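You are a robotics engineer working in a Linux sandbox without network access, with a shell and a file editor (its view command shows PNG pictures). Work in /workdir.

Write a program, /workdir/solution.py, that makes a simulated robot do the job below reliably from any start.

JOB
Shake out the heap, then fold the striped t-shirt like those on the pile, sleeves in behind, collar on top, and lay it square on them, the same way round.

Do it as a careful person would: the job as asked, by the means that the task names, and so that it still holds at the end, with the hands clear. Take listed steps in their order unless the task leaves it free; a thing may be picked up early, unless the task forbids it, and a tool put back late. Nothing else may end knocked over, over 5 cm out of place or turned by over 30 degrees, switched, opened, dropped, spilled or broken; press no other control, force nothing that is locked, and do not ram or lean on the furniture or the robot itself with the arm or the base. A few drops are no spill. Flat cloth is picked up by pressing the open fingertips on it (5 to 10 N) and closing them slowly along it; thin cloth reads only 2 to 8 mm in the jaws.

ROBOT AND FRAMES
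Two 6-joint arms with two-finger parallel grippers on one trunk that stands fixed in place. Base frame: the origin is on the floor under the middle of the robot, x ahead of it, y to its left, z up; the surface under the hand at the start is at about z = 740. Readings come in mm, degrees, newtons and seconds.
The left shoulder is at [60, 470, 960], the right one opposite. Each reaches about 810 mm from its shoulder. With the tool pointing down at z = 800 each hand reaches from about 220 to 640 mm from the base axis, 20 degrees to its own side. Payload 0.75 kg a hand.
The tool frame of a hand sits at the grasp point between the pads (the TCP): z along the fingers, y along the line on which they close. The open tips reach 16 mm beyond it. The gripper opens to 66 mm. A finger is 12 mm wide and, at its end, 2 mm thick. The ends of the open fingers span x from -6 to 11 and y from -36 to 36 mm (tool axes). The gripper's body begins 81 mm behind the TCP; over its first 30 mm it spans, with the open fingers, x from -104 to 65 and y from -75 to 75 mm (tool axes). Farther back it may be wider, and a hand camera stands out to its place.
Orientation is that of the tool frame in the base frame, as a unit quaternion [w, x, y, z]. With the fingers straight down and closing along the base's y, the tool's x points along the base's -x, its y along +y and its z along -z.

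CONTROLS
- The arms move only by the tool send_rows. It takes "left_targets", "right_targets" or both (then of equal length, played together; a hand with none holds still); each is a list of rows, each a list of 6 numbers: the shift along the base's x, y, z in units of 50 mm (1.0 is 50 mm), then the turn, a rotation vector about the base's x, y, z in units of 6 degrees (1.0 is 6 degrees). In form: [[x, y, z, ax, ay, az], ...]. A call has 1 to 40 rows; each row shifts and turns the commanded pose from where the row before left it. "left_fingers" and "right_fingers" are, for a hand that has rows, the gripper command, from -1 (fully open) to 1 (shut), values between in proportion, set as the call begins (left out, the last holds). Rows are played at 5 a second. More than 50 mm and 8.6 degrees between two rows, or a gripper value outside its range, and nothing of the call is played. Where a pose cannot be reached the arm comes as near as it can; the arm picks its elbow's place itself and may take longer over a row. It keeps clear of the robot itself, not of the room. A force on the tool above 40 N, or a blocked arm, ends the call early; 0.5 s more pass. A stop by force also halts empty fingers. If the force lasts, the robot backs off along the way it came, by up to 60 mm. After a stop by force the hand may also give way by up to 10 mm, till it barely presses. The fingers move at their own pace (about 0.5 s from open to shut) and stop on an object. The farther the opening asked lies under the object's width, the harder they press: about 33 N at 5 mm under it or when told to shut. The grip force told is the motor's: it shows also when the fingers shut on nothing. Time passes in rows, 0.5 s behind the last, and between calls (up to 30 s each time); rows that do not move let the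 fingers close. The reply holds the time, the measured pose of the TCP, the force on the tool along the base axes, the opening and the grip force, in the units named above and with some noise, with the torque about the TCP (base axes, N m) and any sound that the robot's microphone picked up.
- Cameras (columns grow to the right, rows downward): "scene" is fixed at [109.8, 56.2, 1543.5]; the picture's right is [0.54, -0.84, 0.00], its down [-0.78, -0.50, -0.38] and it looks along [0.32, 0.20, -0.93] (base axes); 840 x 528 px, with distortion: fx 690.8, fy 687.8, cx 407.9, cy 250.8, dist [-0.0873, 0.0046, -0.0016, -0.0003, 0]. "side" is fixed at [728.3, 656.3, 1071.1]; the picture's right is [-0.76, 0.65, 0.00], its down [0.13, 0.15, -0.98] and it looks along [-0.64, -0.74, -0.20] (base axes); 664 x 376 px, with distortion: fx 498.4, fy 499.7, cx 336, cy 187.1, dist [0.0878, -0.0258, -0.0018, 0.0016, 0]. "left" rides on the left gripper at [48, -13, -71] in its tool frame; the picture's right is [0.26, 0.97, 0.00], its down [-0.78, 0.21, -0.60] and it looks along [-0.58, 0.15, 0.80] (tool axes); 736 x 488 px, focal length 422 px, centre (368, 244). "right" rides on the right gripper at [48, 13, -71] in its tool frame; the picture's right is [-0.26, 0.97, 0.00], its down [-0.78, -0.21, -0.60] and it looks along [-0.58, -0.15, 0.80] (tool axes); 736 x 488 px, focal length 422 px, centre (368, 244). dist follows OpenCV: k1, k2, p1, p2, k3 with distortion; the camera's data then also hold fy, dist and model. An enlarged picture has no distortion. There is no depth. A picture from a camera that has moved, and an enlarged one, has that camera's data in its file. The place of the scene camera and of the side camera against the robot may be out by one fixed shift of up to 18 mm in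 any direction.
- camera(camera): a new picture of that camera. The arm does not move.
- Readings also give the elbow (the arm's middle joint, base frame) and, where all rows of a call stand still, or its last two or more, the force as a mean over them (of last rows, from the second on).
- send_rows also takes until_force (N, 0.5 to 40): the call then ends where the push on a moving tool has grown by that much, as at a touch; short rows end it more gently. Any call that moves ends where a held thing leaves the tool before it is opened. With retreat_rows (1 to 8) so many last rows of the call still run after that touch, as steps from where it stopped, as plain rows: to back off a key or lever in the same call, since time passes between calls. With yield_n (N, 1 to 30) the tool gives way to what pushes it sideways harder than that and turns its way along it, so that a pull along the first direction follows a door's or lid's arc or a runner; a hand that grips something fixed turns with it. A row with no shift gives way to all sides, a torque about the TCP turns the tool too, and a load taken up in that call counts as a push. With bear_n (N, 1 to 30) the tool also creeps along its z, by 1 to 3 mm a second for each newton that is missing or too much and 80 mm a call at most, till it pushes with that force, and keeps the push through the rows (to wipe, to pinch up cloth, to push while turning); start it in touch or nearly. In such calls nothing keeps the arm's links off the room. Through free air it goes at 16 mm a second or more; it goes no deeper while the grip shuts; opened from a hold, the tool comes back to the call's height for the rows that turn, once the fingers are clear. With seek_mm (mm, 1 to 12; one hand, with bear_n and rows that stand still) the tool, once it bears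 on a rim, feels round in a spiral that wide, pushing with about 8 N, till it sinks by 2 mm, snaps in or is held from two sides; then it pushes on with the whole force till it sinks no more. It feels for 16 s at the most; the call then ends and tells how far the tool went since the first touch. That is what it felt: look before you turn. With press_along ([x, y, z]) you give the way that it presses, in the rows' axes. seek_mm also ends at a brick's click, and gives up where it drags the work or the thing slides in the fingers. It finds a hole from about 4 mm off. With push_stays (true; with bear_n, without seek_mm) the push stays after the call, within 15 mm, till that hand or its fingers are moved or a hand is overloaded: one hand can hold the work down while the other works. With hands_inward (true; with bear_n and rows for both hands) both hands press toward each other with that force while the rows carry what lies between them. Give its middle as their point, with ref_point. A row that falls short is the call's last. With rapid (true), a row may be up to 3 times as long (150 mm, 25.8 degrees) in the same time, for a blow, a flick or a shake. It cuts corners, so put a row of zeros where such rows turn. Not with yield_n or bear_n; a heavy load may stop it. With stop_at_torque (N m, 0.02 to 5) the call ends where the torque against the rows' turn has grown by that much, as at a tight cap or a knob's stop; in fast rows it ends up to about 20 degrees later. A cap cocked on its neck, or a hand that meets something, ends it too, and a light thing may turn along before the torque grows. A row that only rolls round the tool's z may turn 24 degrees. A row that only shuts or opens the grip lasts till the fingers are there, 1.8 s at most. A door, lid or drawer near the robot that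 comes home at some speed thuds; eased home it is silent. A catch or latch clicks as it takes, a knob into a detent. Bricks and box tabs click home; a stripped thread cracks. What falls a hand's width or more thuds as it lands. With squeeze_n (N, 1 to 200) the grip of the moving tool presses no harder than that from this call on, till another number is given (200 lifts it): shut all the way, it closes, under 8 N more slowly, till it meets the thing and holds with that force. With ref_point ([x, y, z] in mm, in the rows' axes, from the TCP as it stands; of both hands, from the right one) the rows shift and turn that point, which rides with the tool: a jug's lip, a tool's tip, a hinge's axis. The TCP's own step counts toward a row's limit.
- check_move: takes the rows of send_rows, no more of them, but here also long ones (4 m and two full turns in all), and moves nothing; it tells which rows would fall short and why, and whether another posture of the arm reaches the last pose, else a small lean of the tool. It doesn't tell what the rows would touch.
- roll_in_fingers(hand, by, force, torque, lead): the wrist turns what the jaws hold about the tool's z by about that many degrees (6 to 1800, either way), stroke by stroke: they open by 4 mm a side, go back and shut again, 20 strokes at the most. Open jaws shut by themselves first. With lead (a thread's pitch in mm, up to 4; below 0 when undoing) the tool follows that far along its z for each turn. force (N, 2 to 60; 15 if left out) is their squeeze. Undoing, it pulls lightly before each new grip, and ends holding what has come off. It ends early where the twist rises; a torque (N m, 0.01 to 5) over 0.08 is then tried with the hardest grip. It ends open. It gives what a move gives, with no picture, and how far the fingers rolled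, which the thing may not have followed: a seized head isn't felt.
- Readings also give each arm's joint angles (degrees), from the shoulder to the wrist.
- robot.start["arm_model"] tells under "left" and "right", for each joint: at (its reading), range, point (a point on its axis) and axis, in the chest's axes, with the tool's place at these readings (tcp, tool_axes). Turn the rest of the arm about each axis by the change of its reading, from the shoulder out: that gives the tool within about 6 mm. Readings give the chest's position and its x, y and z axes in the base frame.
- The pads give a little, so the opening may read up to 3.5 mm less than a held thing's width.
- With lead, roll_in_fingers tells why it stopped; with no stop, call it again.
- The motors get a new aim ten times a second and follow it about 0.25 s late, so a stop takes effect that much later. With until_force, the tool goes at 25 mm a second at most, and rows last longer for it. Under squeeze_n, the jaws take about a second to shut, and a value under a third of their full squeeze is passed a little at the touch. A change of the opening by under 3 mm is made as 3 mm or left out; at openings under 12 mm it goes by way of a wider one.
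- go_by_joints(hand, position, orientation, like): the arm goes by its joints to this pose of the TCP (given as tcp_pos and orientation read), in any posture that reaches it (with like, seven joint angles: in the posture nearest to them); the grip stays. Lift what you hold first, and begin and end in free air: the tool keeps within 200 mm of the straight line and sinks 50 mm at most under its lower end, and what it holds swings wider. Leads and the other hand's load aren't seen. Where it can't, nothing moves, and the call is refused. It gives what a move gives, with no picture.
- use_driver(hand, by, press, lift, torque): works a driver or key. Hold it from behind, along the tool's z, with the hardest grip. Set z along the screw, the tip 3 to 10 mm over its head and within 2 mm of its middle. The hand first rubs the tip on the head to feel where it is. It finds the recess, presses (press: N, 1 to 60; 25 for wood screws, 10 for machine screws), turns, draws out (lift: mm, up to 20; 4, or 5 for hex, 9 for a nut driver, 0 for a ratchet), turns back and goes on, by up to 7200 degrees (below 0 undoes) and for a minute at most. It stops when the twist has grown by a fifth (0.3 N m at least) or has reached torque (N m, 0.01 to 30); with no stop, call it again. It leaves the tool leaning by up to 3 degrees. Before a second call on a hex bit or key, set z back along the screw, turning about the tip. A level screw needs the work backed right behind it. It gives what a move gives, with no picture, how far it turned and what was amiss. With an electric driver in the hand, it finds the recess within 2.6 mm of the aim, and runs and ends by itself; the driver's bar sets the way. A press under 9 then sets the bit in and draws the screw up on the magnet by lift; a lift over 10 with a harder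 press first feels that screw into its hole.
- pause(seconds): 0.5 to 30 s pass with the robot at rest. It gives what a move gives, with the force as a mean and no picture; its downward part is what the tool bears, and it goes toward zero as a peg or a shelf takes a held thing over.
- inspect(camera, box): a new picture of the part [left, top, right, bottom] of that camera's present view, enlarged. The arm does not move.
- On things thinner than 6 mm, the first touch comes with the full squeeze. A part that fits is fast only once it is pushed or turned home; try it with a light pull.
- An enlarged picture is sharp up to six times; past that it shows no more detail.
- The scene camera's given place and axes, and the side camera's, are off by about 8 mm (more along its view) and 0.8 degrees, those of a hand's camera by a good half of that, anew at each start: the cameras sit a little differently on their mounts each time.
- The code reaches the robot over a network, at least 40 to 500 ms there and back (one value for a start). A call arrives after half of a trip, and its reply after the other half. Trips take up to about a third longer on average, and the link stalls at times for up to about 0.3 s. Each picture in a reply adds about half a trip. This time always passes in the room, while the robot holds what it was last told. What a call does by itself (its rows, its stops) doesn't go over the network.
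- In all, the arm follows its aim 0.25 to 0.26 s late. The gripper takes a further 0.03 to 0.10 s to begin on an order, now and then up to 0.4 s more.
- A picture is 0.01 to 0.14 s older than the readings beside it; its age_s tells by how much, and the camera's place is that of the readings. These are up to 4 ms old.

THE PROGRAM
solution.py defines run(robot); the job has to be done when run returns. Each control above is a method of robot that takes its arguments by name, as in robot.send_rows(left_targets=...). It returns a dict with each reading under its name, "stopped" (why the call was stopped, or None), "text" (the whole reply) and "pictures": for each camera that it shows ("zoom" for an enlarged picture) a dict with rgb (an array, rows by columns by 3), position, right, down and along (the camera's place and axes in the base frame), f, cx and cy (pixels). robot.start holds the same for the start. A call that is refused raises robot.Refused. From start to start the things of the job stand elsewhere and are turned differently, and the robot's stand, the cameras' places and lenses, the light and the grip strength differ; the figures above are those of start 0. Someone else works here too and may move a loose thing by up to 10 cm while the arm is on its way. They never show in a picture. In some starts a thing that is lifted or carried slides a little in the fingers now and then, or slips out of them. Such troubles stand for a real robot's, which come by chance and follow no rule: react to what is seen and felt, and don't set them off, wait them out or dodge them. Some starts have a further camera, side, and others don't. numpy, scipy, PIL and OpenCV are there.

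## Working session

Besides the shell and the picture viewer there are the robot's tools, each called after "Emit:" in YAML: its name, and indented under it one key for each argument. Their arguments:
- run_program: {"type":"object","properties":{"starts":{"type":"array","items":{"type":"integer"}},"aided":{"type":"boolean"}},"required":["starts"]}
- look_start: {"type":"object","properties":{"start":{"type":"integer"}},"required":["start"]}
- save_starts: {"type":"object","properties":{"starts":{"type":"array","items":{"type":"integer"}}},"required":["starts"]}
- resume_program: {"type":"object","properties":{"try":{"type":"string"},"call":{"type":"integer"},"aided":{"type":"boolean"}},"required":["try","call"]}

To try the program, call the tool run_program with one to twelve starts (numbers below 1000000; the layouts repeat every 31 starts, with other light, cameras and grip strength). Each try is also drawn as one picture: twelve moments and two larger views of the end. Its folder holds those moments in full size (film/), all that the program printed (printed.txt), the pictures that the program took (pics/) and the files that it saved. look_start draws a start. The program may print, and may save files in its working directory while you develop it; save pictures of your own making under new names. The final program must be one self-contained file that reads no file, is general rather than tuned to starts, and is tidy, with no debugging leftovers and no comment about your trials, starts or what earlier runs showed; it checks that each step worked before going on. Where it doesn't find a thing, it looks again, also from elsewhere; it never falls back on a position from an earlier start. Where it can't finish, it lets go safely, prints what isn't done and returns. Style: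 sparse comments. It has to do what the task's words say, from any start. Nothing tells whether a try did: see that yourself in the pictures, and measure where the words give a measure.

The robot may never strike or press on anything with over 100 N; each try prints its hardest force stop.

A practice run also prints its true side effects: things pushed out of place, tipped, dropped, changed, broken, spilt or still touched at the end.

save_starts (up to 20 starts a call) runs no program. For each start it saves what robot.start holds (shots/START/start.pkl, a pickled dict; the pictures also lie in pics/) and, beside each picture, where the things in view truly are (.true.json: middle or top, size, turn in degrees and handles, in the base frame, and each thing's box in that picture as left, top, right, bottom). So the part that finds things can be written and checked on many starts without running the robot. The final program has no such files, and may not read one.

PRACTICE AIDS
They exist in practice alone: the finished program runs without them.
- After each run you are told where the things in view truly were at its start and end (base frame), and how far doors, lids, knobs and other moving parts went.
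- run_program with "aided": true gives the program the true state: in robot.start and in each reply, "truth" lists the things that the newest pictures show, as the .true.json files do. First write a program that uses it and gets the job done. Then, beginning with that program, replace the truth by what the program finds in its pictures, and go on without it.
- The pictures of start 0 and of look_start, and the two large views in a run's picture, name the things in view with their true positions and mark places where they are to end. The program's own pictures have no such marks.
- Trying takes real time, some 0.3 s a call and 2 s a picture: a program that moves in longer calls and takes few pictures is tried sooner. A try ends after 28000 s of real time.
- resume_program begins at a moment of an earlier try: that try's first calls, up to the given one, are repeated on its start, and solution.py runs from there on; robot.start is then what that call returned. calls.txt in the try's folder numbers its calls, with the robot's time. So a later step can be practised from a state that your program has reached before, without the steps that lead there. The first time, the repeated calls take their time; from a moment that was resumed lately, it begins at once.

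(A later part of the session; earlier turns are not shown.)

View /workdir/view/m.jpg

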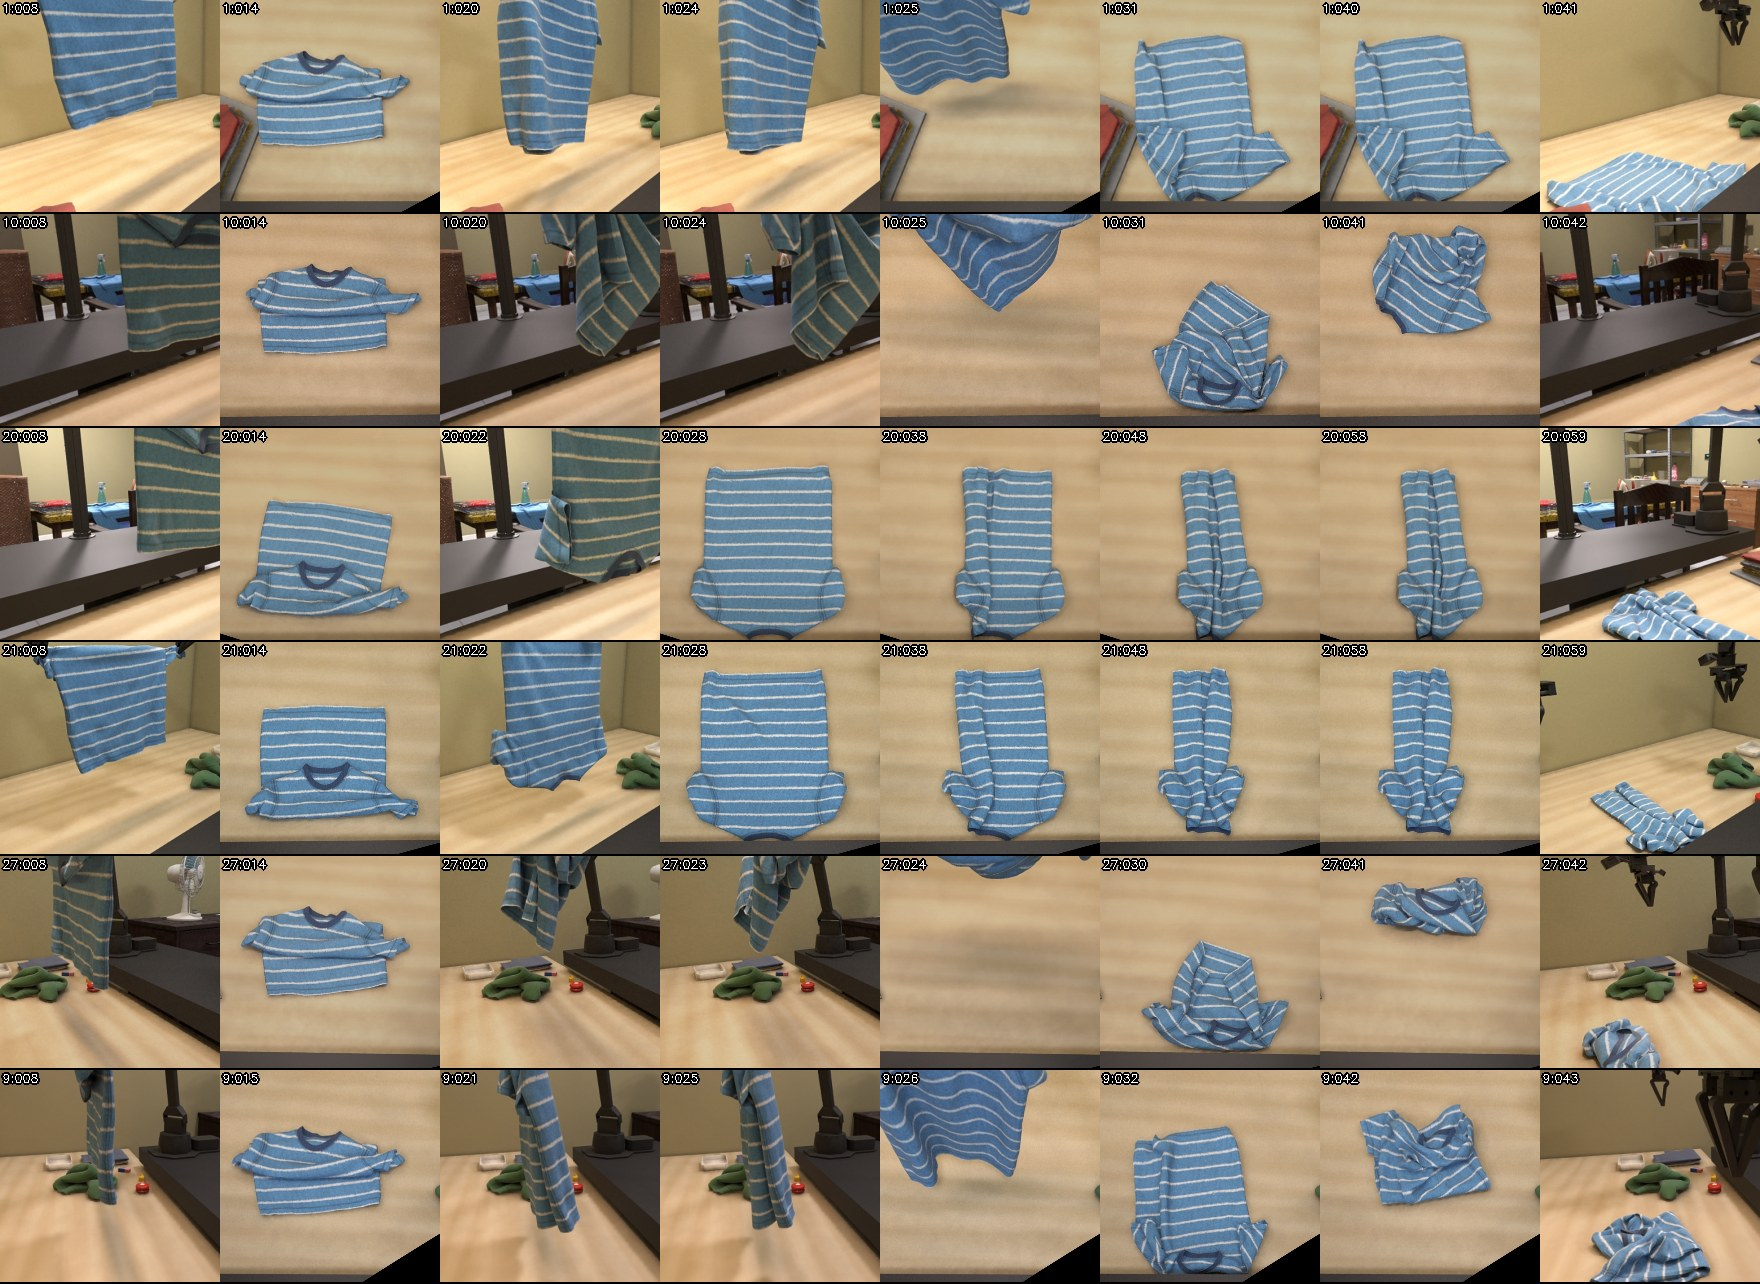

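```bash
cd /workdir; ls; cat dev/base.py
```

```text
dev
pics
runs
shots
solution.py
start0
view
import time
import numpy as np
import cv2
from scipy.spatial.transform import Rotation as Rot

np.set_printoptions(suppress=True, precision=0, linewidth=200)
TABLE = 740.0
HANDS = ("left", "right")
SIDE = {"left": 1.0, "right": -1.0}
DOWN = np.diag([-1.0, 1.0, -1.0])
UP = np.array([0, 0, 1.0])
TIP = 16.0


def unit(v):
    v = np.asarray(v, float)
    return v / (np.linalg.norm(v) + 1e-12)


def heading(v):
    return float(np.degrees(np.arctan2(v[1], v[0])))


def way(a):
    return np.array([np.cos(np.radians(a)), np.sin(np.radians(a)), 0.0])


def wrap(a, span=360.0):
    return (a + span / 2) % span - span / 2


def quat_matrix(q):
    return Rot.from_quat([q[1], q[2], q[3], q[0]]).as_matrix()


def tool(yaw=0.0, lean=0.0, toward=0.0):
    """Tool turned by yaw about the vertical, its tip leaning by lean toward the heading."""
    axis = way(toward - 90)
    return Rot.from_rotvec(axis * np.radians(lean)).as_matrix() @ Rot.from_euler("z", yaw, degrees=True).as_matrix() @ DOWN


def shoulder(h):
    return np.array([60.0, 470.0 * SIDE[h], 960.0])


def margin(h, tip, R):
    """How far (about mm) the pose of the fingertips lies inside the arm's reach."""
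    w = np.asarray(tip, float) - R[:, 2] * (199.7 + TIP) - shoulder(h)
    r, d = np.hypot(w[0], w[1]), np.linalg.norm(w)
    if d > 604:
        return 604 - d
    upper = np.arctan2(r, w[2]) - np.arccos(np.clip((305.9 ** 2 + d * d - 300 ** 2) / (2 * 305.9 * d), -1, 1))
    out = unit([w[0], w[1], 0])
    fore = unit(w - 305.9 * (np.sin(upper) * out + np.cos(upper) * UP))
    bend = np.degrees(np.arccos(np.clip(fore @ R[:, 2], -1, 1)))
    return min(604 - d, (81.3 - np.degrees(upper)) * 2.0, (126 - bend) * 3.0, r - 120)


def upright(h, tip, yaw, need=12, least=0):
    """The most upright tool pose at this yaw that reaches the point, leaning away from the shoulder."""
    out = heading(np.asarray(tip) - shoulder(h))
    for lean in range(least, 75, 3):
        R = tool(yaw, lean, out)
        if margin(h, tip, R) >= need:
            break
    return R


def level(h, tip, yaw, need=10, prefer=0, slack=60):
    """A pose with both fingertips level that reaches the point, as near as can be to this yaw and lean."""
    best = None
    for dy in range(-slack, slack + 1, 5):
        for lean in range(-36, 37, 3):
            R = tool(yaw + dy, lean, yaw + dy)
            cost = abs(dy) * 1.5 + abs(lean - prefer) + 50 * max(0, need - margin(h, tip, R))
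            if best is None or cost < best[0]:
                best = (cost, R)
    return best[1]


LOG = open("log.txt", "w")
def log(*a):
    print(*a, file=LOG, flush=True)


class Bot:
    """Poses are those of the fingertips."""
    def __init__(self, robot):
        self.robot = robot
        self.last = robot.start
        self.sync()
        self.t0 = time.time()

    def sync(self, hands=HANDS):
        self.cmd = dict(getattr(self, "cmd", {}), **{h: (self.pos(h), self.rot(h)) for h in hands})

    def pos(self, h):
        return np.array(self.last[h + "_tcp_pos"], float) + self.rot(h)[:, 2] * TIP

    def rot(self, h):
        return quat_matrix(self.last[h + "_orientation"])

    def path(self, points, step=45, turn=8, fingers={}, **kw):
        rows = {h: [] for p in points for h in p if h in HANDS}
        for goals in points:
            n = 1
            for h in rows:
                p0, R0 = self.cmd[h]
                p, R = goals.get(h, self.cmd[h])
                n = max(n, np.linalg.norm(np.asarray(p) - p0) / goals.get("step", step), np.degrees(Rot.from_matrix(R @ R0.T).magnitude()) / turn)
            n = int(np.ceil(n - 1e-6))
            for h in rows:
                p0, R0 = self.cmd[h]
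                p, R = goals.get(h, self.cmd[h])
                p = np.asarray(p, float)
                w = Rot.from_matrix(R @ R0.T).as_rotvec()
                tcp = [p0 + (p - p0) * k / n - (Rot.from_rotvec(w * k / n).as_matrix() @ R0)[:, 2] * TIP for k in range(n + 1)]
                rows[h] += [list(d / 50) + list(np.degrees(w) / n / 6) for d in np.diff(tcp, axis=0)]
                self.cmd[h] = (p, R)
        for h, f in fingers.items():
            kw[h + "_fingers"] = f
        n = len(next(iter(rows.values())))
        for i in range(0, n, 40):
            self.send(**{h + "_targets": r[i:i + 40] for h, r in rows.items()}, **kw)
            if self.last["stopped"]:
                self.sync(rows)
                break
        return self.last

    def move(self, **kw):
        return self.path([{h: kw.pop(h) for h in HANDS if h in kw}], **kw)

    def send(self, **kw):
        self.last = self.robot.send_rows(**kw)
        if self.last["stopped"] or "out of reach" in self.last["text"]:
            self.say('!!')
            self.sync([h for h in HANDS if h + "_targets" in kw and (self.last["stopped"] or h + " hand out of reach" in self.last["text"])])
        return self.last

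    def still(self, hands, n, **kw):
        return self.send(**{h + "_targets": [[0] * 6] * n for h in hands}, **kw)

    def grip(self, hands, f, n=1, **kw):
        return self.still(hands, n, **{h + "_fingers": f for h in hands}, **kw)

    def say(self, tag=""):
        r = self.last
        log(f"{tag} t={r['t']} real={time.time()-self.t0:.0f}", *[f"{h[0]}:{self.pos(h)} e{self.pos(h)-self.cmd[h][0]} F{np.array(r[h+'_ft_force'])} w{r[h+'_gripper_width']} g{r[h+'_grasp_force']:.0f}" for h in HANDS])
        extra = [l[:170] for l in r['text'].split('\n') if not l.startswith(('t:', 'left_', 'right_', 'chest', 'left joints', 'right joints', 'stops so'))]
        if extra: log('   ', extra)
        s = shirt(r)
        if s: log('    hem', *np.array(s['own_corners'][:2]), 'slv', *np.array(s['own_corners'][2:]), 'neck', np.array(s['neck']), s['lies_open'], s['top_z'])

    def snap(self, *cams):
        for c in cams:
            self.robot.camera(camera=c)

    def park(self, hands=HANDS):
        self.move(**{h: ([300, 470 * SIDE[h], 1120], tool(0)) for h in hands})


def shirt(r):
    for t in r.get('truth') or []:
        if t['name'].startswith('striped'):
            return t
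```

```bash
cd /workdir; cat dev/prim.py dev/e3.py; cat dev/fake.py; cat dev/show.py; cat dev/plate.py | head -60; ls runs
```

```text
def pinch(b, goals, opening=40, hover=60, fast=False):
    hands = list(goals)
    f = 1 - 2 * opening / 66
    b.path([{h: (p + UP * hover, R) for h, (p, R) in goals.items()}, {h: (p + UP * 10, R) for h, (p, R) in goals.items()}], fingers={h: f for h in hands})
    b.move(**{h: (p - UP * 8, R) for h, (p, R) in goals.items()}, step=10); b.say('press')
    if fast:
        b.move(**{h: (p - UP * 9, R) for h, (p, R) in goals.items()}, step=0.2, fingers={h: 1 for h in hands})
    else:
        b.grip(hands, 1, 1)
    b.say('shut')


def flat(p, z=741):
    return np.array([p[0], p[1], z], float)


def release(b, hands, opening=35, back=None, rise=70):
    b.grip(hands, 1 - 2 * opening / 66)
    b.move(**{h: (b.cmd[h][0] + UP * rise + (back[h] if back else 0), b.cmd[h][1]) for h in hands})


def two(x, w, z, lean=30, yaw=45, y0=0):
    return {h: (np.array([x, y0 + w * SIDE[h], z], float), tool(-yaw * SIDE[h], lean, -yaw * SIDE[h])) for h in HANDS}


def look(b, tag):
    b.move(**two(400, 330, 1050, 0, 0)); b.snap('scene'); b.say(tag)


def frame(b):
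    s = shirt(b.last)
    H0, H1, A, B = [flat(p) for p in s['own_corners']]
    neck = flat(s['neck'])
    u = unit((H0 + H1) / 2 - neck)
    v = np.cross(UP, u)
    return neck, u, v, {'left': H0, 'right': H1}, {'left': B, 'right': A}


def arc(h, p, q, R0, R1, n=6, rise=None, end=14):
    pts = []
    d = np.linalg.norm(q - p)
    rise = d * 0.42 if rise is None else rise
    w = Rot.from_matrix(R1 @ R0.T).as_rotvec()
    for k in range(1, n + 1):
        a = np.pi * k / n
        s = (1 - np.cos(a)) / 2
        pts.append((p + (q - p) * s + UP * (rise * np.sin(a) + end * k / n), Rot.from_rotvec(w * k / n).as_matrix() @ R0))
    return pts


def carry(b, goals, n=6):
    arcs = {h: arc(h, b.cmd[h][0] * [1, 1, 0] + UP * 745, q, b.cmd[h][1], R, n, end=6) for h, (q, R) in goals.items()}
    b.path([{h: arcs[h][k] for h in arcs} for k in range(n)], step=30); b.say('carried')



def pair(x, w, z, yl, yr, lean=0, ll=None, y0=0):
    """ll: heading the left tip leans toward (mirrored for the right)."""
    ll = -45 if ll is None else ll
    while lean < 72 and margin('left', [x, y0 + w, z], tool(yl, lean, ll)) < 12:
        lean += 2
    return {'left': (np.array([x, y0 + w, z], float), tool(yl, lean, ll)), 'right': (np.array([x, y0 - w, z], float), tool(yr, lean, -ll))}


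def shake(b, make, z, depth, times=2):
    top = make(z); low = {h: (p - UP * depth, R) for h, (p, R) in top.items()}
    b.path([low, low, top, top] * times, step=150, turn=24, rapid=True); b.say('shaken')


def last_fold(b):
    neck, u, v, H, S = frame(b)
    P = {h: neck + u * 22 + v * SIDE[h] * 80 for h in HANDS}
    pinch(b, {h: (P[h], tool(-20 * SIDE[h], 15, -110 * SIDE[h])) for h in HANDS})
    b.path([pair(240, 82, 900, -20, 20, 20, -80), pair(300, 82, 985, -20, 20, 20, -70), pair(400, 82, 960, -20, 20, 25, -50), pair(540, 82, 850, -20, 20, 35, -40), pair(600, 82, 772, -20, 20, 35, -35)], step=35)
    b.say('over')
    release(b, HANDS, 30)
    look(b, 'bundle'); b.snap('side')


def run(robot):
    b = Bot(robot)
    s = shirt(robot.start)
    A, B = np.array(s['own_corners'][2]), np.array(s['own_corners'][3])
    c = np.array(s['centre'])
    var = {421: 0, 371: 1, 445: 2, 412: 3, 376: 4, 453: 5, 437: 6, 457: 7}[int(round(c[0]))]
    A = A + unit((c-A)*[1,1,0])*14; B = B + unit((c-B)*[1,1,0])*10
    ya, yb = wrap(heading(A-c), 180), wrap(heading(B-c), 180)
    pinch(b, {'left': (B, upright('left', B, yb)), 'right': (A, upright('right', A, ya))}, hover=130, opening=40)
    hang = lambda x, z, lean=25, w=205: pair(x, w, z, -90, -90, lean, -60)
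    b.path([{h: (b.cmd[h][0] + UP * 100, b.cmd[h][1]) for h in HANDS}, hang(430, 1190)]); b.say('high')
    shake(b, lambda z: hang(430, z), 1190, 140)
    b.snap('side')
    if var < 3:
        b.path([hang(540, 1040), hang(290, 770, 10)]); b.say('laid')
        release(b, HANDS, 50)
        look(b, 'first')
        neck, u, v, H, S = frame(b)
        v = unit(H['left'] - H['right']); u = np.cross(v, UP)
        P = {h: H[h] - u * 14 - v * SIDE[h] * 20 for h in HANDS}
        pinch(b, {h: (P[h], level(h, P[h], 0)) for h in HANDS})
        hem = lambda x, z, lean=30: pair(x, 136, z, -30, 30, lean, -30)
        b.path([hem(400, 900, 15), hem(420, 1260)]); b.say('high')
        shake(b, lambda z: hem(420, z), 1260, 100)
        b.snap('side')
        b.path([hem(200, 1200), hem(205, 1155), hem(570, 800), hem(605, 760)]); b.say('laid')
        release(b, HANDS)
        look(b, 'second')
        neck, u, v, H, S = frame(b)
        mirror = lambda p, h: p - 2 * v * ((p - neck) @ v - 88 * SIDE[h])
        for h, o in (HANDS, HANDS[::-1]):
            _, _, _, H, S = frame(b)
            PH = H[h] - u * 14 - v * SIDE[h] * 16
            PS = S[h] - v * SIDE[h] * 22
            while margin(o, PS, level(o, PS, 65 * SIDE[h], prefer=20)) < 6: PS = PS - v * SIDE[h] * 5 - u * 2
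            pinch(b, {h: (PH, level(h, PH, -15 * SIDE[h])), o: (PS, level(o, PS, 65 * SIDE[h], prefer=20))})
            carry(b, {h: (mirror(PH, h), level(h, mirror(PH, h), -25 * SIDE[h])), o: (mirror(PS, h), level(o, mirror(PS, h), 65 * SIDE[h], prefer=30))})
            release(b, HANDS)
            look(b, 'side')
        last_fold(b)
        return
    b.path([hang(290, 1050), hang(520, 870), hang(570, 850, 30), hang(470, 765, 15)]); b.say('laid')
    release(b, HANDS, 50)
    look(b, 'first')
    neck, u, v, H, S = frame(b)
    u = np.array([-1.0, 0, 0]); v = np.array([0, 1.0, 0])
    P = {h: neck + u * 14 + v * SIDE[h] * 88 for h in HANDS}
    pinch(b, {h: (P[h], level(h, P[h], -10 * SIDE[h])) for h in HANDS})
    a = {3: 0, 4: 45, 5: 90, 6: 90, 7: 125}[var]
    top = lambda x, z, a=a, lean=30: pair(x, 88, z, -a, a, lean, -55)
    b.path([top(480, 900, 10), top(450, 1230, 10)]); b.say('high')
    b.snap('side')
    b.move(**top(450, 1230))
    if var != 5:
        shake(b, lambda z: top(450, z), 1230, 70)
    b.snap('side', 'scene')
    b.path([top(600, 1170, lean=42), top(590, 1135, lean=42), top(260, 795), top(225, 775, lean=20)]); b.say('laid')
    release(b, HANDS, 30)
    look(b, 'strip')
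    last_fold(b)
"""Kinematic dry run: catches exceptions and refused rows, prints reach margins."""
import pickle, json, sys, numpy as np, importlib.util, os
from scipy.spatial.transform import Rotation as Rot
os.chdir('/tmp')
spec=importlib.util.spec_from_file_location('sol','/workdir/solution.py'); sol=importlib.util.module_from_spec(spec); spec.loader.exec_module(sol)
class R:
    class Refused(Exception): pass
    def __init__(s,n,truths):
        s.start=pickle.load(open(f'/workdir/shots/{n}/start.pkl','rb'))
        s.start['truth']=json.load(open(f'/workdir/shots/{n}/pics/000_scene.true.json'))['things']
        s.st=dict(s.start); s.truths=truths; s.n=0
    def camera(s,camera): return dict(s.st)
    def inspect(s,**k): return dict(s.st)
    def send_rows(s,**k):
        st=dict(s.st); s.n+=1
        for h in sol.HANDS:
            rows=k.get(h+'_targets')
            if not rows: continue
            assert len(rows)<=40
            p=np.array(st[h+'_tcp_pos']); Rm=sol.quat_matrix(st[h+'_orientation']); worst=1e9
            for r in rows:
                r=np.array(r); lim=3 if k.get('rapid') else 1
                assert np.linalg.norm(r[:3])<=lim+1e-6 and np.linalg.norm(r[3:])*6<=8.6*lim,r
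                p=p+r[:3]*50; Rm=Rot.from_rotvec(r[3:]*6,degrees=True).as_matrix()@Rm
                m=sol.margin(h,p+Rm[:,2]*16,Rm)
                if m<worst: worst,wp=m,p
            if worst<3: print('call',s.n,h,'margin',round(worst),wp)
            q=Rot.from_matrix(Rm).as_quat(); st[h+'_tcp_pos']=list(p); st[h+'_orientation']=[q[3],*q[:3]]
            n=len(rows)
        st['t']+=n*0.2+0.6
        for c,t in s.truths:
            if s.n>=c: st['truth']=[dict(sol.shirt(s.start),**t)]
        s.st=st; return st
for n in map(int,sys.argv[1:]):
    r=R(n,[(5,dict(own_corners=[[470,150,741],[450,-140,741],[290,-200,741],[290,200,741]],neck=[560,0,741])),(14,dict(own_corners=[[620,150,741],[620,-150,741],[320,-220,741],[320,220,741]],neck=[250,0,741]))])
    sol.run(r); print(n,'calls',r.n,'t',round(r.st['t']))
"""show.py run width [pattern]: one row per start, scene pictures rectified to a top view."""
import sys,glob,json,cv2,numpy as np,os
run,w=sys.argv[1],int(sys.argv[2]); cams=sys.argv[3].split(',') if len(sys.argv)>3 else ['scene','side']
sel=eval(sys.argv[4]) if len(sys.argv)>4 else slice(None)
def proj(p,X):
    d=X-p['position']; x=d@p['right']/(d@p['along']); y=d@p['down']/(d@p['along'])
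    k=p.get('dist',np.zeros(5)); r2=x*x+y*y; f=1+k[0]*r2+k[1]*r2*r2
    return np.stack([(x*f+2*k[2]*x*y+k[3]*(r2+2*x*x))*p['f']+p['cx'],(y*f+k[2]*(r2+2*y*y)+2*k[3]*x*y)*p.get('fy',p['f'])+p['cy']],-1)
Y0,Y1=(eval(os.environ['YR']) if 'YR' in os.environ else (280,-280))
rows=[]
for d in sorted(glob.glob(f'runs/{run}*')):
    ims=[]
    fs=[f for f in sorted(glob.glob(d+'/pics/*.png')) if f[:-4].split('_')[-1] in cams and not os.path.basename(f).startswith('000')]
    for f in fs[sel]:
        im=cv2.imread(f); p={k:np.array(v) for k,v in json.load(open(f[:-4]+'.json')).items()}
        h=int(w*540/(Y0-Y1))
        if f.endswith('scene.png'):
            X,Y=np.meshgrid(np.linspace(700,160,h),np.linspace(Y0,Y1,w),indexing='ij')
            uv=proj(p,np.stack([X,Y,X*0+745],-1)).astype('f4'); im=cv2.remap(im,uv[...,0],uv[...,1],cv2.INTER_AREA)
            im=np.clip(im*(200/np.percentile(im,95)),0,255).astype('u1')
        else:
            H,W=im.shape[:2]; 
            if f.endswith('side.png'):
                hsv=cv2.cvtColor(im,cv2.COLOR_BGR2HSV); m=(hsv[...,0]>85)&(hsv[...,0]<115)&(hsv[...,1]>60)&(hsv[...,2]>50)
                cx=int(np.median(np.nonzero(m)[1])) if m.any() else W//2; cw=min(W,int(H*w/h)); x0=np.clip(cx-cw//2,0,W-cw); im=im[:,x0:x0+cw]
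            im=cv2.resize(im,(w,h),interpolation=cv2.INTER_AREA)
        lab=d.split('start')[1]+':'+os.path.basename(f)[:3]
        cv2.putText(im,lab,(2,12),0,0.4,(0,0,0),3);cv2.putText(im,lab,(2,12),0,0.4,(255,255,255),1)
        ims.append(im)
    if ims: rows.append(np.hstack(ims))
W=max(r.shape[1] for r in rows)
rows=[np.pad(r,((0,2),(0,W-r.shape[1]),(0,0))) for r in rows]
k=int(os.environ.get('PER',1))
while len(rows)%k: rows.append(rows[0]*0)
cv2.imwrite('view/m.jpg',np.vstack([np.hstack(rows[i:i+k]) for i in range(0,len(rows),k)]),[cv2.IMWRITE_JPEG_QUALITY,88])
import pickle,numpy as np,cv2
def rays(p,uv):
    K=np.array([[p['f'],0,p['cx']],[0,p.get('fy',p['f']),p['cy']],[0,0,1]])
    n=cv2.undistortPoints(np.array(uv,float).reshape(-1,1,2),K,np.array(p.get('dist',np.zeros(5)),float)).reshape(-1,2)
    return n[:,:1]*p['right']+n[:,1:]*p['down']+p['along']
def proj(p,X):
    d=X-p['position']; x=d@p['right']/(d@p['along']); y=d@p['down']/(d@p['along'])
    k=p.get('dist',np.zeros(5)); r2=x*x+y*y; f=1+k[0]*r2+k[1]*r2*r2
    return np.stack([(x*f+2*k[2]*x*y+k[3]*(r2+2*x*x))*p['f']+p['cx'],(y*f+k[2]*(r2+2*y*y)+2*k[3]*x*y)*p.get('fy',p['f'])+p['cy']],-1)
for s in range(31):
    p=pickle.load(open(f'shots/{s}/start.pkl','rb'))['pictures']['scene']
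    xs=np.arange(40,900,2.); out=[]
    prof=[]
    for y in np.arange(-150,151,30.):
        uv=proj(p,np.stack([xs,xs*0+y,xs*0+740],1)); ok=(uv[:,0]>0)&(uv[:,0]<839)&(uv[:,1]>0)&(uv[:,1]<527)
        c=p['rgb'][np.clip(uv[:,1],0,527).astype(int),np.clip(uv[:,0],0,839).astype(int)].astype(float)
        wood=ok&(c[:,0]>c[:,2]*1.3)&(c[:,0]>70)
        if wood.any() and ok[0]: out.append(xs[wood].min())
    x0=np.median(out) if out else np.nan
    cx,_,cz=p['position']
    uv=proj(p,np.stack([xs,xs*0,xs*0+740],1)); ok=(uv[:,0]>0)&(uv[:,0]<839)&(uv[:,1]>0)&(uv[:,1]<527)
    print(s,'cam',int(cx),'first wood x',x0,'as z=833:',round(cx+(x0-cx)*(cz-833)/(cz-740)) if out else '', 'sees to x',xs[ok].max())
003_start0
004_start21
005_start17
005_start20
005_start21
005_start5
006_start10
006_start17
006_start20
006_start21
006_start27
006_start28
006_start5
006_start9
007_start1
007_start10
007_start20
007_start21
007_start27
007_start9
```

View /workdir/start0/pics/000_scene.png

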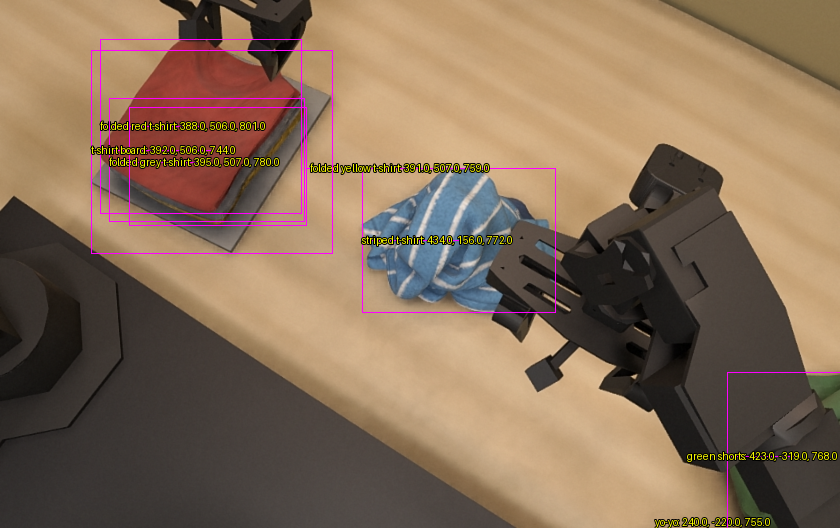

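```bash
cd /workdir; python3 dev/show.py 007_start2 300 scene; cat shots/0/pics/000_scene.true.json | head -c 3500; cat runs/007_start21/log.txt | cut -c1-220 | head -80
```

```text
{"time_s": 0.0, "things": [{"name": "striped t-shirt", "centre": [434.0, 156.0, 772.0], "corners": [[352.0, 234.0, 744.0], [445.0, 29.0, 748.0], [516.0, 85.0, 742.0], [394.0, 272.0, 743.0]], "top_z": 851.0, "own_corners": [[356.0, 174.0, 741.0], [428.0, 161.0, 741.0], [453.0, 47.0, 741.0], [403.0, 246.0, 741.0]], "lies_open": 0.21, "neck": [507.0, 110.0, 745.0], "box": [362, 168, 555, 312]}, {"name": "folded red t-shirt", "centre": [388.0, 506.0, 801.0], "size": [189.0, 229.0, 21.0], "yaw": -84.0, "tilt": 0, "foot_top_z": [790.0, 811.0], "box": [100, 39, 301, 213]}, {"name": "folded grey t-shirt", "centre": [395.0, 507.0, 780.0], "size": [189.0, 229.0, 21.0], "yaw": -83.0, "tilt": 0, "foot_top_z": [767.0, 792.0], "box": [109, 98, 304, 221]}, {"name": "folded yellow t-shirt", "centre": [391.0, 507.0, 759.0], "size": [189.0, 229.0, 21.0], "yaw": -85.0, "tilt": 0, "foot_top_z": [749.0, 770.0], "box": [129, 107, 306, 225]}, {"name": "t-shirt board", "centre": [392.0, 506.0, 744.0], "size": [215.0, 255.0, 9.0], "yaw": -84.0, "tilt": 0, "foot_top_z": [740.0, 749.0], "box": [91, 50, 332, 253]}, {"name": "yo-yo", "centre": [240.0, -220.0, 755.0], "size": [50.0, 50.0, 30.0], "yaw": 90.0, "tilt": 0, "foot_top_z": [740.0, 770.0], "box": [655, 534, 677, 537]}, {"name": "green shorts", "centre": [423.0, -319.0, 768.0], "corners": [[306.0, -344.0, 748.0], [406.0, -435.0, 755.0], [543.0, -330.0, 756.0], [406.0, -185.0, 749.0]], "top_z": 839.0, "own_corners": [[377.0, -302.0, 741.0], [404.0, -411.0, 741.0], [454.0, -372.0, 743.0], [471.0, -335.0, 741.0]], "lies_open": 0.25, "neck": [543.0, -330.0, 756.0], "box":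 [727, 372, 861, 535]}]}press t=4.0 real=17 l:[364.  60. 743.] e[-0.  2. 10.] F[-1.  2.  9.] w39.8 g0 r:[474. -84. 744.] e[ 0.  2. 11.] F[-2. -2.  9.] w39.8 g0
    hem [343. -18. 741.] [414.  -2. 741.] slv [481. -96. 741.] [358.  65. 741.] neck [507. -17. 745.] 0.21 850.0
shut t=6.1 real=51 l:[363.  56. 743.] e[-2. -2. 10.] F[-6.  6. 10.] w4.2 g33 r:[474. -83. 745.] e[ 1.  2. 12.] F[-13. -12.  10.] w4.3 g34
    hem [343. -17. 741.] [414.  -2. 741.] slv [482. -95. 749.] [353.  63. 745.] neck [507. -18. 745.] 0.19 849.0
high t=9.3 real=104 l:[ 429.  202. 1190.] e[-1. -3. -0.] F[-14.   6. -15.] w3.8 g33 r:[ 435. -195. 1177.] e[  5.  10. -13.] F[ 0.  4. -8.] w4.2 g33
    hem [417. 167. 923.] [ 431. -127.  928.] slv [ 436. -208. 1176.] [ 428.  211. 1188.] neck [ 449.   23. 1094.] 0.14 1213.0
shaken t=12.4 real=154 l:[ 427.  204. 1189.] e[-3. -1. -1.] F[-14.   6. -16.] w3.8 g33 r:[ 422. -203. 1197.] e[-8.  2.  7.] F[-15.  -6. -16.] w4.2 g33
    hem [414. 148. 926.] [ 408. -141.  946.] slv [ 423. -216. 1195.] [ 427.  213. 1187.] neck [ 437.   14. 1103.] 0.14 1216.0
laid t=16.2 real=207 l:[289. 202. 778.] e[-1. -3.  8.] F[ 1. -3.  7.] w3.7 g33 r:[ 293. -204.  782.] e[ 3.  1. 12.] F[1. 3. 6.] w4.2 g34
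    hem [535. 156. 743.] [ 520. -144.  742.] slv [ 293. -216.  784.] [288. 212. 777.] neck [372.  12. 746.] 0.57 800.0
first t=21.9 real=232 l:[ 398.  329. 1054.] e[-2. -1.  4.] F[-12.   4.  -7.] w49.8 g0 r:[ 398. -328. 1055.] e[-2.  2.  5.] F[-12.  -4.  -7.] w49.4 g0
    hem [528. 159. 742.] [ 527. -146.  742.] slv [ 276. -220.  753.] [271. 194. 754.] neck [376.   3. 746.] 0.65 775.0
press t=26.0 real=244 l:[511. 141. 741.] e[-3.  2.  8.] F[-8.  6. 11.] w39.8 g0 r:[ 513. -127.  744.] e[-0. -1. 11.] F[-7. -6.  9.] w39.4 g0
    hem [530. 160. 742.] [ 528. -146.  742.] slv [ 276. -220.  753.] [271. 194. 754.] neck [376.   3. 746.] 0.65 775.0
shut t=27.1 real=255 l:[512. 140. 741.] e[-2.  1.  8.] F[-12.   9.   9.] w3.0 g33 r:[ 513. -125.  744.] e[-0.  1. 11.] F[-11.  -8.   9.] w3.4 g33
    hem [532. 141. 742.] [ 522. -134.  744.] slv [ 276. -221.  753.] [275. 196. 754.] neck [377.   2. 746.] 0.62 775.0
high t=30.6 real=300 l:[ 417.  132. 1260.] e[-3. -4. -0.] F[-10.  11. -16.] w3.0 g33 r:[ 421. -133. 1264.] e[1. 3. 4.] F[-11. -11. -17.] w3.4 g33
    hem [ 433.  125. 1274.] [ 432. -135. 1268.] slv [ 451. -176.  945.] [435. 183. 954.] neck [420.   1. 866.] 0.14 1284.0
shaken t=34.0 real=332 l:[ 419.  131. 1260.] e[-1. -5.  0.] F[-11.  12. -19.] w3.0 g33 r:[ 422. -133. 1265.] e[2. 3. 5.] F[-12. -12. -21.] w3.4 g33
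    hem [ 434.  124. 1275.] [ 433. -135. 1269.] slv [ 448. -162.  944.] [446. 167. 955.] neck [398.  -1. 865.] 0.16 1285.0
laid t=39.6 real=389 l:[596. 135. 759.] e[-9. -1. -1.] F[-16.   6.   4.] w3.0 g32 r:[ 598. -133.  764.] e[-7.  3.  4.] F[-17.  -9.   4.] w3.4 g33
    hem [615. 130. 772.] [ 607. -131.  766.] slv [ 323. -162.  747.] [316. 172. 753.] neck [199.   2. 742.] 0.89 784.0
second t=44.2 real=409 l:[ 400.  326. 1041.] e[ 0. -4. -9.] F[-0. -1. -7.] w35.0 g0 r:[ 403. -324. 1043.] e[ 3.  6. -7.] F[ 0.  1. -7.] w35.4 g0
    hem [625. 160. 742.] [ 623. -140.  742.] slv [ 324. -162.  746.] [315. 172. 753.] neck [199.   2. 742.] 0.93 775.0
press t=49.3 real=427 l:[608. 146. 742.] e[-3.  3.  9.] F[-19.  11.  16.] w40.3 g1 r:[315. 153. 751.] e[-0.  3. 18.] F[ -7. -19.  13.] w40.2 g0
    hem [625. 161. 742.] [ 623. -140.  742.] slv [ 324. -162.  746.] [317. 177. 750.] neck [202.   6. 742.] 0.93 773.0
shut t=55.0 real=485 l:[609. 143. 743.] e[-2. -1. 10.] F[-8.  4. 12.] w3.2 g33 r:[315. 155. 751.] e[-0.  5. 18.] F[ -4. -10.  13.] w4.2 g11
    hem [621. 151. 742.] [ 624. -134.  748.] slv [ 327. -160.  746.] [326. 181. 754.] neck [203.  13. 742.] 0.89 775.0
carried t=57.2 real=519 l:[609.  53. 749.] e[-4.  1.  2.] F[ 2. -3.  5.] w3.2 g33 r:[316.  37. 753.] e[-2.  3.  6.] F[ 5. 12.  4.] w3.8 g10
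    hem [622.  59. 749.] [ 623. -134.  748.] slv [ 327. -161.  746.] [331.  92. 755.] neck [198.   4. 742.] 0.64 778.0
side t=62.2 real=561 l:[ 403.  327. 1043.] e[ 3. -3. -7.] F[12. -6.  4.] w35.2 g0 r:[ 398. -326. 1045.] e[-2.  4. -5.] F[-2. -1. -6.] w34.7 g0
    hem [620.  77. 742.] [ 626. -136.  744.] slv [ 328. -162.  746.] [331.  93. 753.] neck [206.   4. 742.] 0.66 775.0
press t=67.1 real=581 l:[ 327. -140.  743.] e[-1.  0. 10.] F[-8. 19. 12.] w40.2 g0 r:[ 611. -120.  747.] e[-1.  0. 14.] F[-17. -14.  13.] w39.7 g0
    hem [620.  77. 742.] [ 628. -136.  745.] slv [ 329. -165.  745.] [331.  93. 753.] neck [207.   1. 742.] 0.66 775.0
shut t=69.2 real=612 l:[ 330. -140.  743.] e[ 3.  0. 10.] F[-7. 21. 10.] w3.0 g33 r:[ 611. -116.  747.] e[-0.  4. 14.] F[-4. -1. 10.] w3.2 g33
    hem [618.  80. 742.] [ 621. -120.  745.] slv [ 336. -166.  744.] [331.  93. 753.] neck [208.  -8. 742.] 0.64 775.0
carried t=71.3 real=648 l:[324. -25. 747.] e[-2.  2.  0.] F[  5. -12.   2.] w2.9 g33 r:[609. -36. 755.] e[-1.  0.  8.] F[0. 1. 6.] w3.0 g33
    hem [619.  80. 742.] [618. -35. 753.] slv [345. -66. 745.] [332.  95. 753.] neck [208.  -4. 742.] 0.4 779.0
side t=76.3 real=691 l:[ 399.  328. 1043.] e[-1. -2. -7.] F[-1.  0. -7.] w34.9 g0 r:[ 404. -327. 1044.] e[ 4.  3. -6.] F[11.  5.  2.] w35.0 g0
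    hem [620.  81. 742.] [612. -40. 756.] slv [346. -66. 745.] [333. 101. 753.] neck [215.   1. 742.] 0.43 775.0
!! t=80.6 real=699 l:[230.  85. 744.] e[-3.  3. 11.] F[-1.  5. 14.] w40.3 g1 r:[240. -78. 749.] e[-1. -0. 16.] F[-1. -8. 22.] w40.6 g1
    ["left hand out of reach, approached as far as the arm can: row 2 (row 2: the arm would meet the robot's body; short by 5.0 mm and 0.0 degrees)"]
    hem [620.  81. 742.] [612. -40. 756.] slv [346. -66. 745.] [333. 101. 753.] neck [215.   1. 742.] 0.43 775.0
press t=80.6 real=699 l:[230.  85. 744.] e[0. 0. 0.] F[-1.  5. 14.] w40.3 g1 r:[240. -78. 749.] e[-1. -0. 16.] F[-1. -8. 22.] w40.6 g1
    ["left hand out of reach, approached as far as the arm can: row 2 (row 2: the arm would meet the robot's body; short by 5.0 mm and 0.0 degrees)"]
    hem [620.  81. 742.] [612. -40. 756.] slv [346. -66. 745.] [333. 101. 753.] neck [215.   1. 742.] 0.43 775.0
shut t=81.7 real=703 l:[230.  86. 740.] e[-0.  1. -4.] F[-2.  3.  6.] w0.0 g24 r:[243. -82. 744.] e[ 2. -4. 11.] F[ 0. -9. 16.] w0.0 g22
    hem [620.  81. 742.] [612. -40. 756.] slv [346. -66. 745.] [333. 101. 753.] neck [215.   1. 742.] 0.43 775.0
over t=86.5 real=711 l:[595.  81. 761.] e[ -5.  -1. -11.] F[-16.  10.   5.] w0.0 g24 r:[594. -83. 772.] e[-6. -1. -0.] F[-16. -12.   5.] w0.0 g22
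    hem [620.  81. 742.] [612. -40. 756.] slv [346. -66. 745.] [333. 101. 753.] neck [215.   1. 742.] 0.43 775.0
bundle t=91.4 real=723 l:[ 404.  322. 1034.] e[  4.  -8. -16.] F[ 6. -4. -1.] w30.1 g0 r:[ 405. -325. 1045.] e[ 5.  5. -5.] F[10.  5.  1.] w30.1 g0
    hem [620.  81. 742.] [612. -40. 756.] slv [346. -66. 745.] [333. 101. 753.] neck [215.   1. 742.] 0.43 775.0
```

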